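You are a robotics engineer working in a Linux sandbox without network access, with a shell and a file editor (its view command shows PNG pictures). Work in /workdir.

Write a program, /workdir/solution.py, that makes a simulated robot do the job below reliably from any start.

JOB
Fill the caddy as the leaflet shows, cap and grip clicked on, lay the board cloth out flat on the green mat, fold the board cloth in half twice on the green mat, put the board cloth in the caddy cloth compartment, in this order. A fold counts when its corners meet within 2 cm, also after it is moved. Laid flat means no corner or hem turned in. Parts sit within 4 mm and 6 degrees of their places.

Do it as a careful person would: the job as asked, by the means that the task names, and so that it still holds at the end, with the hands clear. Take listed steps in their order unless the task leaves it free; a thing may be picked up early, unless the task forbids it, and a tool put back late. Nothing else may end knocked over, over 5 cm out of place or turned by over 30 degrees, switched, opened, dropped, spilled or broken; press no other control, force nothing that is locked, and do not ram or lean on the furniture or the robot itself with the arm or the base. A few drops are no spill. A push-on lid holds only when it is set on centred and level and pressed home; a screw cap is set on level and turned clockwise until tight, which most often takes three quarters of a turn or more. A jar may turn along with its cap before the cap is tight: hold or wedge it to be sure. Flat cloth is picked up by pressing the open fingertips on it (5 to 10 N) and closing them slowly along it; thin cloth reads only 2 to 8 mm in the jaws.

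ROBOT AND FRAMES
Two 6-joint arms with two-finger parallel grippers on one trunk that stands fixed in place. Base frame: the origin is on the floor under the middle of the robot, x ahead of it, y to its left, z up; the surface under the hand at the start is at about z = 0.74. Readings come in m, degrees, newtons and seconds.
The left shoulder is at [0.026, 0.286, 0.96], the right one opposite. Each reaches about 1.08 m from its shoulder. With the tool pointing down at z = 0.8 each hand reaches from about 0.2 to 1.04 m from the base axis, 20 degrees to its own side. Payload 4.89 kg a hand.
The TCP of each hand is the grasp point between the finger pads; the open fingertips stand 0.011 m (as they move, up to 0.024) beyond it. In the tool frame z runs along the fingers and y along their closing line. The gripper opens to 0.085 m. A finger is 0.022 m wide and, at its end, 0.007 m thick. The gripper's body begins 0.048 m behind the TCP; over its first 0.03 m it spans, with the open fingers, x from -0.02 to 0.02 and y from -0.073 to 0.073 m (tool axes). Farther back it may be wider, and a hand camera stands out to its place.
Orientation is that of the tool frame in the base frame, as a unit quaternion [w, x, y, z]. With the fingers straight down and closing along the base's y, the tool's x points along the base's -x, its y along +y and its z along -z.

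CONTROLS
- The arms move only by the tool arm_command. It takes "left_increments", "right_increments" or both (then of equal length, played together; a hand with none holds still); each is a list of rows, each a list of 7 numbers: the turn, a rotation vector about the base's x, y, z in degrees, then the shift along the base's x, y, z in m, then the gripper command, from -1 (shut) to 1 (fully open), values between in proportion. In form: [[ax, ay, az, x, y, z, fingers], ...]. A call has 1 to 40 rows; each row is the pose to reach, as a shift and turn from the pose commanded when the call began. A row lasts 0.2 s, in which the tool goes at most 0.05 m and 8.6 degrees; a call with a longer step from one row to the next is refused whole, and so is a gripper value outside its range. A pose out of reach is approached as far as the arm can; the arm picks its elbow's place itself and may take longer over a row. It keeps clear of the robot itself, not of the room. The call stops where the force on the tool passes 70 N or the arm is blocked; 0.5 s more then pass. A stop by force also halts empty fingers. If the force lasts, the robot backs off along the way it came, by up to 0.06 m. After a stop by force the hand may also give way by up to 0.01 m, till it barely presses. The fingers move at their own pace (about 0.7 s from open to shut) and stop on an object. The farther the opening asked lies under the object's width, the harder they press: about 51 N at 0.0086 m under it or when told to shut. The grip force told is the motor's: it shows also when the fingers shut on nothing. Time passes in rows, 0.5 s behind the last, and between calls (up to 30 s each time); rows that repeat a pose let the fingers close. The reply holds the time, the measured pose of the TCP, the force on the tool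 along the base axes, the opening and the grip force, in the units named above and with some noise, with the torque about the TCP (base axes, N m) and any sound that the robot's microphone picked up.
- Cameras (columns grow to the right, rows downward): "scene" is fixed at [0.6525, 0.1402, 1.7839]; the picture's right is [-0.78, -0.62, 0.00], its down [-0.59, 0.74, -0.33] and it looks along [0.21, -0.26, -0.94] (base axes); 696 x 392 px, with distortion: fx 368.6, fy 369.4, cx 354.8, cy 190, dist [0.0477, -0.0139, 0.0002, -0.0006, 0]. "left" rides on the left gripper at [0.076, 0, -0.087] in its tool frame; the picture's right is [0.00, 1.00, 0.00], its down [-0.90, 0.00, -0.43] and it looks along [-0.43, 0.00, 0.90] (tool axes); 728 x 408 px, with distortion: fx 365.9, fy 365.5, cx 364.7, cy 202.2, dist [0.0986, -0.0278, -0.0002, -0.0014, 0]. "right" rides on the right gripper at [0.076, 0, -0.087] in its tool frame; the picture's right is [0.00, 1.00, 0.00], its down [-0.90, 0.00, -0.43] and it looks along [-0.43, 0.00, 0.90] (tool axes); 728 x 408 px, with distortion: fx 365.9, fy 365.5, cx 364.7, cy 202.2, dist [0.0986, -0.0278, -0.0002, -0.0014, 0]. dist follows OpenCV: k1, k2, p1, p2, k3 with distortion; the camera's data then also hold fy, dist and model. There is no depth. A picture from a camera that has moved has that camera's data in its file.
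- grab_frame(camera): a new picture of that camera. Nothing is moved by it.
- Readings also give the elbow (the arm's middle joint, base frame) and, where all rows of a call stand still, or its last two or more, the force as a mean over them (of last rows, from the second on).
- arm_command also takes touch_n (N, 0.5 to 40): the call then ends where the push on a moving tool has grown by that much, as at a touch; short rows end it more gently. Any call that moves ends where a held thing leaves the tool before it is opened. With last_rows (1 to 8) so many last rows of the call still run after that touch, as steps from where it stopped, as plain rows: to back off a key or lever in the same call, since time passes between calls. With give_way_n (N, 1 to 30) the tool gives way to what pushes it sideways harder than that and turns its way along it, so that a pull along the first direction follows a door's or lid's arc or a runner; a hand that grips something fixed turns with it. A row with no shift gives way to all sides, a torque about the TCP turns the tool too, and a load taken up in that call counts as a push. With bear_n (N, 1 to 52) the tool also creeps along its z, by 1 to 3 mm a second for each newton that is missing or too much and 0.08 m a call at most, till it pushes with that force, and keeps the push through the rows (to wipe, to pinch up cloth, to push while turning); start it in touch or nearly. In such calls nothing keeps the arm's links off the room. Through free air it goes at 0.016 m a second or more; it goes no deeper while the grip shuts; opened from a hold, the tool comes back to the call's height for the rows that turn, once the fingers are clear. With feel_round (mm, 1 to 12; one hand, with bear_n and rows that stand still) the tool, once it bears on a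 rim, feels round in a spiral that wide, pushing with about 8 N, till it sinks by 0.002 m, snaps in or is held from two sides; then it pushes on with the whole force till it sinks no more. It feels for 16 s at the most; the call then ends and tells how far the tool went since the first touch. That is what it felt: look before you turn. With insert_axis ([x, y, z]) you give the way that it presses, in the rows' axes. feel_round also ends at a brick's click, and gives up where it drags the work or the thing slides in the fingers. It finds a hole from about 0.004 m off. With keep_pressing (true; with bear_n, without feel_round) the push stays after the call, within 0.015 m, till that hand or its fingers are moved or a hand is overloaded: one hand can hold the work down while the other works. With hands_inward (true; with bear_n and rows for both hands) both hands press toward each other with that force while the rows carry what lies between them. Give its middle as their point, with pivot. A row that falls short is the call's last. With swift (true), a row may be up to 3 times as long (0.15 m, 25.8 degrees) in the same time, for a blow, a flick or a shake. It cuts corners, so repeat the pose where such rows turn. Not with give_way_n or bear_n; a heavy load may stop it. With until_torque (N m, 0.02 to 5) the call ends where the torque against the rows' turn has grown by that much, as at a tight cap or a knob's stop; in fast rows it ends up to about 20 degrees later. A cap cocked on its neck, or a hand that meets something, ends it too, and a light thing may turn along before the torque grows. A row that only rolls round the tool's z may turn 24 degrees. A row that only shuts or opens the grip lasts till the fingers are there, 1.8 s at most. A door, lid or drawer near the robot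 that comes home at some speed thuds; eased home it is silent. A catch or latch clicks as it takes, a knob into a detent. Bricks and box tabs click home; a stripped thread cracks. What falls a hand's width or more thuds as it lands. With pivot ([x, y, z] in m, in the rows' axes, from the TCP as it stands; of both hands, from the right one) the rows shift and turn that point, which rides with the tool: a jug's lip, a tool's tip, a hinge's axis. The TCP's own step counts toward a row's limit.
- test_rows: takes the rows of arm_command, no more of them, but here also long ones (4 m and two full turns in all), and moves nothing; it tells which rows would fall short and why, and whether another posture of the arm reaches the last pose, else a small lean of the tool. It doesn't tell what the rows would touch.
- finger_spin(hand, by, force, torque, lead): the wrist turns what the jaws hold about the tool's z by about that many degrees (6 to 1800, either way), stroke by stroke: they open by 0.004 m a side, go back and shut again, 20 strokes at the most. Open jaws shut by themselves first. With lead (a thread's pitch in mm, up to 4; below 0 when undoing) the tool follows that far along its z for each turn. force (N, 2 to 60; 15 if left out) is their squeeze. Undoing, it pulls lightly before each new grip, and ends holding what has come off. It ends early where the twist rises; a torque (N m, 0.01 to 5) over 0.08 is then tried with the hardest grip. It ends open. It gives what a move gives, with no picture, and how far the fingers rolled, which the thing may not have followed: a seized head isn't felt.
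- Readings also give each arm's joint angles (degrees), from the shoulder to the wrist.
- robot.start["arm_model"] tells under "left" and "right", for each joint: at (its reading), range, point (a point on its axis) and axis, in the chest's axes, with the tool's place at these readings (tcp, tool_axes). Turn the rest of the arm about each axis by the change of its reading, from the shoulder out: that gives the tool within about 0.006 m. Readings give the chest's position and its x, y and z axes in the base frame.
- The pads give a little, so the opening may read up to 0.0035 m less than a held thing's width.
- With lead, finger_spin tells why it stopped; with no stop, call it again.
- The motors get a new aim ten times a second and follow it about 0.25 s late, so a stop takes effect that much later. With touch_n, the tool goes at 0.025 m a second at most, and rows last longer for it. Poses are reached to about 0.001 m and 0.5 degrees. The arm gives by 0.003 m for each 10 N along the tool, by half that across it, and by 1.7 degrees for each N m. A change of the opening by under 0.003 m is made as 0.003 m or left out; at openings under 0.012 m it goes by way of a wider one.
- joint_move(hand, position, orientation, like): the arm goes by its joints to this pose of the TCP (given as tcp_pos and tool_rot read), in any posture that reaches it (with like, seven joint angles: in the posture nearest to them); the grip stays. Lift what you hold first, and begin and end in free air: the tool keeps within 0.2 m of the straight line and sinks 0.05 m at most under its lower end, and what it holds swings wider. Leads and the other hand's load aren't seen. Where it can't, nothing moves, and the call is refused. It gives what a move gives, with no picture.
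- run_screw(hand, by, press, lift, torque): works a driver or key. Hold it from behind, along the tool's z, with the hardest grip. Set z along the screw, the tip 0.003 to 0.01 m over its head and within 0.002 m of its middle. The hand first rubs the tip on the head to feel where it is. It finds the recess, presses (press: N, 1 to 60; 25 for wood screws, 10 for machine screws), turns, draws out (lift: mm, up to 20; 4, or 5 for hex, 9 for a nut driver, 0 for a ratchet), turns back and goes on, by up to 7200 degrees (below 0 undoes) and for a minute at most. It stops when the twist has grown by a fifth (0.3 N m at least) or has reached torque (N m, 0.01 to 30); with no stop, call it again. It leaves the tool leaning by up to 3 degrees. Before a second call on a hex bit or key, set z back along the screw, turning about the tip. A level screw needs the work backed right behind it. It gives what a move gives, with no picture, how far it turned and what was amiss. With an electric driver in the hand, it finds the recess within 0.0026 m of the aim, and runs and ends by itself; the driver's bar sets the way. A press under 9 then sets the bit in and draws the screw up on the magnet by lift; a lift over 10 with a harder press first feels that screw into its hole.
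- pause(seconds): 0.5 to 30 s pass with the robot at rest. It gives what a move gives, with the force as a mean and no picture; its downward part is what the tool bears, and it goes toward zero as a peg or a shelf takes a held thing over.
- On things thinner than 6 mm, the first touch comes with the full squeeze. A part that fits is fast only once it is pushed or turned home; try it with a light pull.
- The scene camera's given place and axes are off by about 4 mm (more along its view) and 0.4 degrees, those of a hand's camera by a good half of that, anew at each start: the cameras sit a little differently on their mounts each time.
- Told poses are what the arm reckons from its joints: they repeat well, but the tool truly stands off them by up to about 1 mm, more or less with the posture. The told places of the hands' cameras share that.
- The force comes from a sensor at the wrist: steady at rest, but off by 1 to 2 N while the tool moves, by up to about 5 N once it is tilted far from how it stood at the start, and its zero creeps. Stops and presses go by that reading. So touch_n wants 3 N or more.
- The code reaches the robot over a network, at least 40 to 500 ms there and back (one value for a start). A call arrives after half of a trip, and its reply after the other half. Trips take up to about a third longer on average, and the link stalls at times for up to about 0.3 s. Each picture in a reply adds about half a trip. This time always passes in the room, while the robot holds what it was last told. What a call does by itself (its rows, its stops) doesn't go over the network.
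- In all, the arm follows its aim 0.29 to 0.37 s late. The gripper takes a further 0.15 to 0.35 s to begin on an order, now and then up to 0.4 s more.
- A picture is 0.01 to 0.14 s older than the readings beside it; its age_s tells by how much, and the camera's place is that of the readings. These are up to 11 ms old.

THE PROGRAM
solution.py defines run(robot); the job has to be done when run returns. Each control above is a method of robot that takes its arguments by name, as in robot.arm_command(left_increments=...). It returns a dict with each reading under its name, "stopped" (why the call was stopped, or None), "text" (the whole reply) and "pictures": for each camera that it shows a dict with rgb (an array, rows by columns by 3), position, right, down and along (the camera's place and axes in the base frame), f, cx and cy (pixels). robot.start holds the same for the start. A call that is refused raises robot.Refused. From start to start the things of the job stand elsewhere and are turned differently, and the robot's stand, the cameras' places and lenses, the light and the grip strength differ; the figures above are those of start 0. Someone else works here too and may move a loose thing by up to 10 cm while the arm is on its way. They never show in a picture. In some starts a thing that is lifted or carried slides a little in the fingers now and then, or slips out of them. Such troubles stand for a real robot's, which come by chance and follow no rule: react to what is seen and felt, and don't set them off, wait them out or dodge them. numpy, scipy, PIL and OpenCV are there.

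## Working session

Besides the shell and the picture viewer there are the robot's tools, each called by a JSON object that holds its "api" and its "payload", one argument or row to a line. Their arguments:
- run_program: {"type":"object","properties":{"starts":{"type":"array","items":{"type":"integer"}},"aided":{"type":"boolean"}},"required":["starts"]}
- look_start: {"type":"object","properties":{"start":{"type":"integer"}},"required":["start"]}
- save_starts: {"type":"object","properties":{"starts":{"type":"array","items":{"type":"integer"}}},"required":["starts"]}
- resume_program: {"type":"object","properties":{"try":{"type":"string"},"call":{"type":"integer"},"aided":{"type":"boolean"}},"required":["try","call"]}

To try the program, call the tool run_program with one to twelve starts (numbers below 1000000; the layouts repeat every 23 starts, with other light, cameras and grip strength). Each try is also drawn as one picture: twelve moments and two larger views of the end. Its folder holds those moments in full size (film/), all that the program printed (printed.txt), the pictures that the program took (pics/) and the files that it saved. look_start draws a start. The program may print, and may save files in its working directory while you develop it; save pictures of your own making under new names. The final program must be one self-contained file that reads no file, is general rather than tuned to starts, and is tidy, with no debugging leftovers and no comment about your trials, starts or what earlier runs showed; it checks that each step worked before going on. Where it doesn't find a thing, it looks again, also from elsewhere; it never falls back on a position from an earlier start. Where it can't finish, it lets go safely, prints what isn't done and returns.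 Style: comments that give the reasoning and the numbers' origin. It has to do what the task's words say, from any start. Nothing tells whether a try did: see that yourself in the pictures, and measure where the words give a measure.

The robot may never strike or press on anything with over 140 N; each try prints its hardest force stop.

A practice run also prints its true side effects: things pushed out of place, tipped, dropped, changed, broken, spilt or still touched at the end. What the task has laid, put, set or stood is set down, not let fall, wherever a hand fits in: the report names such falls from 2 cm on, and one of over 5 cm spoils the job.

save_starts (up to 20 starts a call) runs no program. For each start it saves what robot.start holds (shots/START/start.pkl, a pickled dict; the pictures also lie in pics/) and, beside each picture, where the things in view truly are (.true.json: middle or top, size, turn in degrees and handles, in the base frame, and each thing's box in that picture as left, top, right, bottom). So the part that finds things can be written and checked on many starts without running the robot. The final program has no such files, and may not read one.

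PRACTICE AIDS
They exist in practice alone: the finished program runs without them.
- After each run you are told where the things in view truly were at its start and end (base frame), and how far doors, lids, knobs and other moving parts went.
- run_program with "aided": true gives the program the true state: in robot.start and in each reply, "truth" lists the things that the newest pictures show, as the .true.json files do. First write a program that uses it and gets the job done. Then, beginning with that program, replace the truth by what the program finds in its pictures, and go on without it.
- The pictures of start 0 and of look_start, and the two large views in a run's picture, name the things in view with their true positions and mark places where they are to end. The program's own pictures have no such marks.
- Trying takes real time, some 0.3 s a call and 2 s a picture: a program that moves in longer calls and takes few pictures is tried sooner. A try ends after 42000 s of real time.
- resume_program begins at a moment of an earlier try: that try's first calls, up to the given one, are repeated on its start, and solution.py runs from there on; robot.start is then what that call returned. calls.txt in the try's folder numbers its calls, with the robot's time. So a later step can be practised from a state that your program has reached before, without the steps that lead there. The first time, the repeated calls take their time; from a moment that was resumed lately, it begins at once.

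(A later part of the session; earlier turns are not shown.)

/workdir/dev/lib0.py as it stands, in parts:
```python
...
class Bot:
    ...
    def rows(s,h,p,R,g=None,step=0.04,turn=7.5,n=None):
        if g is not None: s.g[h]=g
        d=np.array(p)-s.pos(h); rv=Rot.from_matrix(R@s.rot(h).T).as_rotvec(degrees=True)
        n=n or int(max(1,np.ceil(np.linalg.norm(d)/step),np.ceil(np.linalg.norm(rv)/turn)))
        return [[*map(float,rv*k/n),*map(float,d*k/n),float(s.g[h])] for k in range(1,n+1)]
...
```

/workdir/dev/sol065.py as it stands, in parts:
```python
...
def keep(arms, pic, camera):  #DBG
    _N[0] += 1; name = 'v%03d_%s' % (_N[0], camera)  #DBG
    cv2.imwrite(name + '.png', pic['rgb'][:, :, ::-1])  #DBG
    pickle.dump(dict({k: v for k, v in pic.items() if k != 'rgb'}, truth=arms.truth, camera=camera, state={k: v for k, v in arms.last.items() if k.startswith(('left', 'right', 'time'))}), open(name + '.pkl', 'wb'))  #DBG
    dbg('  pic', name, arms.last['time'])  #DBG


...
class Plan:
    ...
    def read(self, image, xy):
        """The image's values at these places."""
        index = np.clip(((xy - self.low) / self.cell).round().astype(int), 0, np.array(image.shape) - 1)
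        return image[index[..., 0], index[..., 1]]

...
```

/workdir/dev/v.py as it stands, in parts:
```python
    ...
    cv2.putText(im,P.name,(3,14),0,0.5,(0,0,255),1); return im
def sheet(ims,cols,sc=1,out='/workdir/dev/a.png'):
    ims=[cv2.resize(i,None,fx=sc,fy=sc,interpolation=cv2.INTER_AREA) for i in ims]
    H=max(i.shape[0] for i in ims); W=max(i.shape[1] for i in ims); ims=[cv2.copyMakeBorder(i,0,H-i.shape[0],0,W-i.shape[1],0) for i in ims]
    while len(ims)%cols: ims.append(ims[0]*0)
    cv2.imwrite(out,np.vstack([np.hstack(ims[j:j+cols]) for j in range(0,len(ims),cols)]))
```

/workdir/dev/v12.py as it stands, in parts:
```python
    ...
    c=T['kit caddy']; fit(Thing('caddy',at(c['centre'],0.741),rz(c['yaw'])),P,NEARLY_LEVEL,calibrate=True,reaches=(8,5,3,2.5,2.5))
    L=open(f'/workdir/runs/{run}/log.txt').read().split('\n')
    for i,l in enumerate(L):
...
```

{"api": "run_program", "payload": {
  "starts": [0,2,4,7,9,10],
  "aided": true
}}

```text
start 0: the program ran to its end; ended at 431 s after 150 calls; force stops 0; side effects: none; picture: runs/070_start0/film.png
truly, at the start (base frame, m): kit caddy middle [0.789, -0.145, 0.76], turned -145.0 degrees; kit pen middle [0.945, -0.478, 0.812], turned -90.0 degrees; kit pen middle [0.945, -0.386, 0.812], turned -90.0 degrees; kit pen middle [0.945, -0.524, 0.812], turned -90.0 degrees; kit pen middle [0.945, -0.432, 0.812], turned -90.0 degrees; cleaner bottle middle [0.655, -0.416, 0.798], turned 12.0 degrees; eraser pad middle [1.045, -0.431, 0.751], turned 72.0 degrees; spray cap middle [0.698, -0.48, 0.755], turned 83.0 degrees; eraser grip middle [0.811, -0.456, 0.751], turned -10.0 degrees; board cloth middle [0.79, 0.314, 0.761], its own corners [[0.676, 0.291, 0.743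], [0.779, 0.32, 0.741], [0.885, 0.412, 0.741], [0.739, 0.26, 0.794]], 20% lying open; green mat top [0.835, 0.058, 0.742], turned -90.0 degrees; caddy cloth compartment top [0.759, -0.103, 0.746], turned -145.0 degrees
truly, at the end (base frame, m): kit caddy middle [0.753, -0.3, 0.758], turned -90.0 degrees; kit pen middle [0.945, -0.478, 0.812], turned -90.0 degrees; kit pen middle [0.945, -0.386, 0.812], turned -90.0 degrees; kit pen middle [0.945, -0.524, 0.812], turned -90.0 degrees; kit pen middle [0.945, -0.432, 0.812], turned -90.0 degrees; cleaner bottle middle [0.756, -0.449, 0.798], turned 5.0 degrees; eraser pad middle [1.045, -0.431, 0.751], turned 72.0 degrees; spray cap middle [0.698, -0.48, 0.755], turned 83.0 degrees; eraser grip middle [0.842, -0.486, 0.751], turned 29.0 degrees; board cloth middle [0.66, 0.059, 0.731], its own corners [[0.57, -0.087, 0.666], [0.564, 0.204, 0.667], [0.796, 0.207, 0.745], [0.797, -0.089, 0.748]], 77% lying open; green mat top [0.835, 0.058, 0.742], turned -90.0 degrees; caddy cloth compartment top [0.701, -0.3, 0.744], turned -90.0 degrees
LOST [0.0] stopped in row 8 (right hand): the held thing left the tool; the commanded pose is now the measured one
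TROUBLE the cloth does not lie flat

start 2: the program ran to its end; ended at 374 s after 148 calls; force stops 0; side effects: none; picture: runs/070_start2/film.png
truly, at the start (base frame, m): kit caddy middle [0.76, -0.118, 0.759], turned -177.0 degrees; kit pen middle [0.945, -0.428, 0.812], turned -90.0 degrees; kit pen middle [0.945, -0.336, 0.812], turned -90.0 degrees; kit pen middle [0.945, -0.474, 0.812], turned -90.0 degrees; kit pen middle [0.945, -0.382, 0.812], turned -90.0 degrees; cleaner bottle middle [0.968, -0.253, 0.798], turned -42.0 degrees; eraser pad middle [0.825, -0.399, 0.751], turned -119.0 degrees; spray cap middle [1.024, -0.455, 0.755], turned 141.0 degrees; eraser grip middle [0.737, -0.581, 0.751], turned 166.0 degrees; board cloth middle [0.87, 0.356, 0.76], its own corners [[0.759, 0.319, 0.741], [0.872, 0.333, 0.741], [0.947, 0.454, 0.741], [0.874, 0.292, 0.742]], 23% lying open; green mat top [0.835, 0.108, 0.742], turned -90.0 degrees; caddy cloth compartment top [0.758, -0.066, 0.746], turned -177.0 degrees
truly, at the end (base frame, m): kit caddy middle [0.754, -0.29, 0.758], turned -90.0 degrees; kit pen middle [0.945, -0.428, 0.812], turned -90.0 degrees; kit pen middle [0.945, -0.336, 0.812], turned -90.0 degrees; kit pen middle [0.945, -0.474, 0.812], turned -90.0 degrees; kit pen middle [0.945, -0.382, 0.812], turned -90.0 degrees; cleaner bottle middle [0.968, -0.253, 0.798], turned -42.0 degrees; eraser pad middle [0.826, -0.459, 0.751], turned -131.0 degrees; spray cap middle [1.024, -0.455, 0.755], turned 141.0 degrees; eraser grip middle [0.737, -0.581, 0.751], turned 166.0 degrees; board cloth middle [0.807, 0.042, 0.76], its own corners [[0.869, 0.072, 0.745], [0.885, 0.0, 0.743], [0.869, -0.038, 0.745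], [0.662, 0.01, 0.747]], 33% lying open; green mat top [0.835, 0.108, 0.742], turned -90.0 degrees; caddy cloth compartment top [0.702, -0.289, 0.744], turned -90.0 degrees
LOST [0.002] None
LOST [0.0, 0.002] stopped in row 3 (left hand): the held thing left the tool; the commanded pose is now the measured one
TROUBLE the cloth does not lie flat

start 4: the program ran to its end; ended at 264 s after 108 calls; force stops 0; side effects: none; picture: runs/070_start4/film.png
truly, at the start (base frame, m): kit caddy middle [0.798, -0.118, 0.759], turned -111.0 degrees; kit pen middle [0.945, -0.428, 0.812], turned -90.0 degrees; kit pen middle [0.945, -0.336, 0.812], turned -90.0 degrees; kit pen middle [0.945, -0.474, 0.812], turned -90.0 degrees; kit pen middle [0.945, -0.382, 0.812], turned -90.0 degrees; cleaner bottle middle [0.866, -0.329, 0.798], turned -16.0 degrees; eraser pad middle [0.85, -0.508, 0.751], turned -65.0 degrees; spray cap middle [1.013, -0.329, 0.755], turned 27.0 degrees; eraser grip middle [0.757, -0.37, 0.751], turned -161.0 degrees; board cloth middle [0.825, 0.334, 0.761], its own corners [[0.769, 0.238, 0.744], [0.814, 0.323, 0.741], [0.835, 0.477, 0.741], [0.817, 0.282, 0.787]], 20% lying open; green mat top [0.835, 0.108, 0.742], turned -90.0 degrees; caddy cloth compartment top [0.75, -0.1, 0.746], turned -111.0 degrees
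truly, at the end (base frame, m): kit caddy middle [0.758, -0.297, 0.758], turned -90.0 degrees; kit pen middle [0.945, -0.428, 0.812], turned -90.0 degrees; kit pen middle [0.945, -0.336, 0.812], turned -90.0 degrees; kit pen middle [0.945, -0.474, 0.812], turned -90.0 degrees; kit pen middle [0.945, -0.382, 0.812], turned -90.0 degrees; cleaner bottle middle [0.907, -0.422, 0.798], turned 126.0 degrees; eraser pad middle [0.85, -0.508, 0.751], turned -65.0 degrees; spray cap middle [1.013, -0.329, 0.755], turned 27.0 degrees; eraser grip middle [0.744, -0.431, 0.751], turned 175.0 degrees; board cloth middle [0.858, 0.071, 0.758], its own corners [[0.935, -0.019, 0.771], [0.855, 0.067, 0.743], [0.87, 0.092, 0.763], [0.755, 0.036, 0.743]], 26% lying open; green mat top [0.835, 0.108, 0.742], turned -90.0 degrees; caddy cloth compartment top [0.706, -0.298, 0.744], turned -90.0 degrees
TROUBLE the cloth does not lie flat

start 7: the program ran to its end; ended at 455 s after 162 calls; force stops 1, the hardest at 70 N; side effects: none; picture: runs/070_start7/film.png
truly, at the start (base frame, m): kit caddy middle [0.852, -0.168, 0.758], turned 89.0 degrees; kit pen middle [0.945, -0.428, 0.812], turned -90.0 degrees; kit pen middle [0.945, -0.336, 0.812], turned -90.0 degrees; kit pen middle [0.945, -0.474, 0.812], turned -90.0 degrees; kit pen middle [0.945, -0.382, 0.812], turned -90.0 degrees; cleaner bottle middle [0.76, -0.556, 0.798], turned 147.0 degrees; eraser pad middle [0.667, -0.383, 0.751], turned -44.0 degrees; spray cap middle [0.872, -0.501, 0.755], turned 79.0 degrees; eraser grip middle [0.817, -0.414, 0.751], turned -89.0 degrees; board cloth middle [0.788, 0.344, 0.759], its own corners [[0.676, 0.307, 0.741], [0.779, 0.323, 0.741],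 [0.885, 0.449, 0.741], [0.791, 0.267, 0.744]], 26% lying open; green mat top [0.835, 0.108, 0.742], turned -90.0 degrees; caddy cloth compartment top [0.904, -0.169, 0.744], turned 89.0 degrees
truly, at the end (base frame, m): kit caddy middle [0.757, -0.287, 0.758], turned -89.0 degrees; kit pen middle [0.945, -0.428, 0.812], turned -90.0 degrees; kit pen middle [0.945, -0.336, 0.812], turned -90.0 degrees; kit pen middle [0.945, -0.474, 0.812], turned -90.0 degrees; kit pen middle [0.945, -0.382, 0.812], turned -90.0 degrees; cleaner bottle middle [0.76, -0.556, 0.798], turned 147.0 degrees; eraser pad middle [0.582, -0.415, 0.751], turned -58.0 degrees; spray cap middle [0.872, -0.501, 0.755], turned 79.0 degrees; eraser grip middle [0.764, -0.487, 0.751], turned -26.0 degrees; board cloth middle [0.662, 0.108, 0.732], its own corners [[0.799, -0.036, 0.746], [0.8, 0.255, 0.746], [0.571, 0.253, 0.668], [0.576, -0.038, 0.666]], 76% lying open; green mat top [0.835, 0.108, 0.742], turned -90.0 degrees; caddy cloth compartment top [0.705, -0.288, 0.744], turned -89.0 degrees
LOST [0.0] stopped in row 3 (left hand): the held thing left the tool; the commanded pose is now the measured one
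TROUBLE the cloth does not lie flat

start 9: the program ran to its end; ended at 524 s after 182 calls; force stops 0; side effects: none; picture: runs/070_start9/film.png
truly, at the start (base frame, m): kit caddy middle [0.881, -0.304, 0.758], turned -89.0 degrees; kit pen middle [0.945, -0.528, 0.812], turned -90.0 degrees; kit pen middle [0.945, -0.436, 0.812], turned -90.0 degrees; kit pen middle [0.945, -0.574, 0.812], turned -90.0 degrees; kit pen middle [0.945, -0.482, 0.812], turned -90.0 degrees; cleaner bottle middle [0.956, -0.623, 0.798], turned 35.0 degrees; eraser pad middle [0.653, -0.49, 0.751], turned -156.0 degrees; spray cap middle [1.027, -0.49, 0.755], turned 69.0 degrees; eraser grip middle [0.789, -0.506, 0.751], turned -138.0 degrees; board cloth middle [0.882, 0.263, 0.758], its own corners [[0.772, 0.229, 0.742], [0.879, 0.228, 0.741], [0.927, 0.386, 0.745], [0.921, 0.161, 0.743]], 30% lying open; green mat top [0.835, 0.008, 0.742], turned -90.0 degrees; caddy cloth compartment top [0.829, -0.305, 0.744], turned -89.0 degrees
truly, at the end (base frame, m): kit caddy middle [0.754, -0.301, 0.758], turned -90.0 degrees; kit pen middle [0.945, -0.528, 0.812], turned -90.0 degrees; kit pen middle [0.945, -0.436, 0.812], turned -90.0 degrees; kit pen middle [0.945, -0.574, 0.812], turned -90.0 degrees; kit pen middle [0.945, -0.482, 0.812], turned -90.0 degrees; cleaner bottle middle [0.956, -0.623, 0.798], turned 35.0 degrees; eraser pad middle [0.653, -0.49, 0.751], turned -156.0 degrees; spray cap middle [1.027, -0.49, 0.755], turned 69.0 degrees; eraser grip middle [0.789, -0.506, 0.751], turned -138.0 degrees; board cloth middle [0.655, 0.007, 0.73], its own corners [[0.566, -0.134, 0.661], [0.572, 0.152, 0.661], [0.791, 0.155, 0.748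], [0.789, -0.138, 0.748]], 75% lying open; green mat top [0.835, 0.008, 0.742], turned -90.0 degrees; caddy cloth compartment top [0.702, -0.301, 0.744], turned -90.0 degrees
LOST [0.0008] None
LOST [0.0, 0.0024] stopped in row 5 (left hand): the held thing left the tool; the commanded pose is now the measured one
TROUBLE the cloth does not lie flat

start 10: the program crashed; ended at 171 s after 52 calls; force stops 0; side effects: care cloth is still touched; picture: runs/070_start10/film.png
truly, at the start (base frame, m): kit caddy middle [0.822, -0.1, 0.76], turned -106.0 degrees; kit pen middle [0.945, -0.428, 0.812], turned -90.0 degrees; kit pen middle [0.945, -0.336, 0.812], turned -90.0 degrees; kit pen middle [0.945, -0.474, 0.812], turned -90.0 degrees; kit pen middle [0.945, -0.382, 0.812], turned -90.0 degrees; cleaner bottle middle [1.066, -0.397, 0.798], turned -2.0 degrees; eraser pad middle [0.779, -0.343, 0.751], turned 131.0 degrees; spray cap middle [0.922, -0.547, 0.755], turned 94.0 degrees; eraser grip middle [0.724, -0.5, 0.751], turned -1.0 degrees; board cloth middle [0.864, 0.332, 0.757], its own corners [[0.749, 0.325, 0.741], [0.843, 0.33, 0.741], [0.994, 0.404, 0.741], [0.862, 0.266, 0.743]], 27% lying open; green mat top [0.835, 0.108, 0.742], turned -90.0 degrees; caddy cloth compartment top [0.772, -0.085, 0.746], turned -106.0 degrees
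truly, at the end (base frame, m): kit caddy middle [0.754, -0.288, 0.758], turned -90.0 degrees; kit pen middle [0.945, -0.428, 0.812], turned -90.0 degrees; kit pen middle [0.945, -0.336, 0.812], turned -90.0 degrees; kit pen middle [0.945, -0.474, 0.812], turned -90.0 degrees; kit pen middle [0.945, -0.382, 0.812], turned -90.0 degrees; cleaner bottle middle [1.066, -0.397, 0.798], turned -2.0 degrees; eraser pad middle [0.784, -0.417, 0.751], turned 180.0 degrees; spray cap middle [0.922, -0.547, 0.755], turned 94.0 degrees; eraser grip middle [0.724, -0.5, 0.751], turned -1.0 degrees; board cloth middle [0.745, 0.129, 0.751], its own corners [[0.849, 0.119, 0.761], [0.756, 0.292, 0.741], [0.772, 0.223, 0.746], [0.744, -0.012, 0.744]], 36% lying open; green mat top [0.835, 0.108, 0.742], turned -90.0 degrees; caddy cloth compartment top [0.702, -0.287, 0.744], turned -90.0 degrees; leaflet middle [1.166, -0.038, 0.873], turned -89.0 degrees
LOST [0.0, 0.0024] stopped in row 4 (left hand): the held thing left the tool; the commanded pose is now the measured one
Traceback (most recent call last):
  File "solution.py", line 1923, in run
    Cloth(arms, eyes, kit).put_away()
    ~~~~~~~~~~~~~~~~~~~~~~~~~~~~~~~^^
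  File "solution.py", line 1902, in put_away
    self.spread()
    ~~~~~~~~~~~^^
  File "solution.py", line 1780, in spread
    target = self.open_out()
  File "solution.py", line 1714, in open_out
    self.carry({hand: [tips(at(start, TABLE + 0.04), R), tips(at(end, TABLE + 0.03), turned),
                                                         ~~~~^^^^^^^^^^^^^^^^^^^^^^^^^^^^^^^
  File "solution.py", line 1502, in tips
    return np.array(xyz, float) - tip(gap) * R[:, 2], R
                                             ~^^^^^^
TypeError: 'NoneType' object is not subscriptable
```

```bash
cd /workdir && cat > dev/rows.py <<'E'
import sys,glob,cv2,numpy as np,re,os
# rows.py run scale maxcols starts... : the last top view of each look, one row a start
run,sc,mx=sys.argv[1],float(sys.argv[2]),int(sys.argv[3]); rows=[]
for s in sys.argv[4:]:
    d=f'/workdir/runs/{run}_start{s}'; fs=sorted(glob.glob(d+'/t0*.png')+glob.glob(d+'/t1*.png')); n=[int(f[-7:-4]) for f in fs]
    L=open(d+'/log.txt').read().split('\n'); keep=[]; cur=None
    for i,l in enumerate(L):
        m=re.match(r'  pic v(\d+)',l)
        if m: cur=int(m[1])
        if l.startswith('  seen') and not (i+2<len(L) and L[i+1].startswith('  pic') and (L[i+2].startswith('TRUE look') or L[i+2].startswith('  seen'))): keep.append(cur)
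    ims=[]
    for k in keep[:mx] if mx>0 else keep[mx:]:
        im=cv2.resize(cv2.imread(f'{d}/t{k:03d}.png')[50:550,50:550],None,fx=sc,fy=sc,interpolation=cv2.INTER_AREA); cv2.putText(im,f'{s}:{k}',(2,12),0,0.45,(0,0,255),1); ims.append(im)
    if ims: rows.append(np.hstack(ims))
W=max(r.shape[1] for r in rows)
cv2.imwrite('/workdir/dev/a.png',np.vstack([cv2.copyMakeBorder(r,0,0,0,W-r.shape[1],0) for r in rows]))
E
python3 dev/rows.py 070 0.36 11 0 2 4 7 9 10; grep -v "  pic\|TRUE look" runs/070_start7/log.txt | tail -42 | cut -c1-190
```

```text
  seen area 0.0613 quad [[0.58, -0.039], [0.577, 0.249], [0.797, 0.241], [0.783, -0.05]] sides [288 220 291 204] missing [0 2 6 1]
hem 0.4 [[0.791, 0.241], [0.782, -0.049]] [True, True]
   ! 186.0000 stopped in row 7 (left hand): the force on the tool passed its limit at 70 N (the readings are from after the stop); the commanded pose is now the measured one
  seen area 0.0664 quad [[0.595, -0.042], [0.571, 0.229], [0.799, 0.248], [0.826, -0.056]] sides [272 229 305 231] missing [16  9  2 12]
  seen area 0.0683 quad [[0.579, -0.062], [0.578, 0.23], [0.799, 0.247], [0.824, -0.044]] sides [292 221 293 246] missing [3 2 3 1]
hem 0.4 [[0.799, 0.245], [0.825, -0.043]] [True, True]
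  seen area 0.0846 quad [[0.701, -0.145], [0.579, 0.12], [0.842, 0.238], [0.968, -0.027]] sides [293 288 293 292] missing [ 2  2  2 17]
  seen area 0.0850 quad [[0.701, -0.145], [0.579, 0.12], [0.842, 0.237], [0.968, -0.027]] sides [292 288 293 292] missing [2 2 2 1]
hem 0.4 [[0.843, 0.235], [0.971, -0.027]] [True, False]
hem 0.2 [[0.97, -0.028], [0.704, -0.144]] [False, True]
open out left [0.8361 0.2162] [0.68   0.1307]
  pinched [('left', [0.8373, 0.2158, 0.7434], 0.0021)]
  seen area 0.0580 quad [[0.718, -0.179], [0.564, 0.182], [0.776, 0.128], [0.898, 0.028]] sides [392 219 158 274] missing [44 57 12 14]
hem 0.9 [[0.92, 0.04], [0.706, -0.136]] [True, True]
  pinched [('left', [0.8881, 0.0356, 0.746], 0.0021), ('right', [0.7116, -0.1046, 0.7434], 0.0025)]
  stretched 0.2619 8.2000 [0.0021, 0.0025]
TRUE hanging 282 [[0.815, 0.253, 1.058], [0.799, 0.247, 0.812], [0.799, -0.029, 0.812], [0.813, -0.04, 1.055]] open 0.0900 top 1.0770 pairs [244, 247, 276, 293, 375, 376]
  lying 0.0643
  seen area 0.0626 quad [[0.587, -0.027], [0.576, 0.253], [0.796, 0.255], [0.801, -0.042]] sides [280 220 297 215] missing [22  4  2  8]
  seen area 0.0637 quad [[0.579, -0.038], [0.579, 0.253], [0.796, 0.255], [0.801, -0.036]] sides [291 217 291 221] missing [2 1 2 3]
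hem 0.4 [[0.795, 0.253], [0.798, -0.034]] [True, True]
  seen area 0.0844 quad [[0.69, -0.135], [0.58, 0.134], [0.847, 0.24], [0.964, -0.029]] sides [290 287 293 294] missing [ 3  4  2 17]
  seen area 0.0846 quad [[0.69, -0.135], [0.58, 0.134], [0.847, 0.239], [0.964, -0.029]] sides [290 287 293 293] missing [2 4 3 2]
hem 0.5 [[0.85, 0.236], [0.962, -0.03]] [True, False]
hem 0.4 [[0.961, -0.031], [0.692, -0.133]] [False, True]
open out left [0.841  0.2186] [0.68   0.1325]
  pinched [('left', [0.8418, 0.219, 0.7437], 0.0015)]
   ! 347.7000 stopped in row 3 (left hand): the held thing left the tool; the commanded pose is now the measured one
LOST [0.0] stopped in row 3 (left hand): the held thing left the tool; the commanded pose is now the measured one
  seen area 0.0832 quad [[0.69, -0.137], [0.585, 0.139], [0.85, 0.234], [0.964, -0.022]] sides [296 281 281 297] missing [5 4 5 3]
hem 0.6 [[0.853, 0.24], [0.962, -0.02]] [True, False]
hem 0.3 [[0.961, -0.021], [0.693, -0.133]] [False, True]
open out left [0.8443 0.2215] [0.68  0.132]
  pinched [('left', [0.8449, 0.2212, 0.7438], 0.0021)]
  seen area 0.0503 quad [[0.699, -0.145], [0.57, 0.205], [0.799, 0.125], [0.851, -0.004]] sides [373 243 138 208] missing [24 64 22  1]
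hem 1.3 [[0.869, 0.092], [0.704, -0.122]] [True, True]
  pinched [('left', [0.8414, 0.0738, 0.7453], 0.0025), ('right', [0.706, -0.0909, 0.7432], 0.0025)]
  stretched 0.2647 8.2200 [0.0025, 0.0025]
TRUE hanging 426 [[0.797, -0.029, 0.81], [0.805, 0.247, 0.81], [0.812, 0.259, 1.054], [0.81, -0.04, 1.051]] open 0.0700 top 1.0770 pairs [242, 244, 276, 299, 375, 378]
  lying 0.0645
  seen area 0.0625 quad [[0.586, -0.028], [0.579, 0.251], [0.798, 0.254], [0.803, -0.043]] sides [279 220 297 217] missing [23  3  1  9]
  seen area 0.0637 quad [[0.58, -0.039], [0.58, 0.251], [0.798, 0.254], [0.801, -0.036]] sides [290 217 290 222] missing [1 1 1 4]
```

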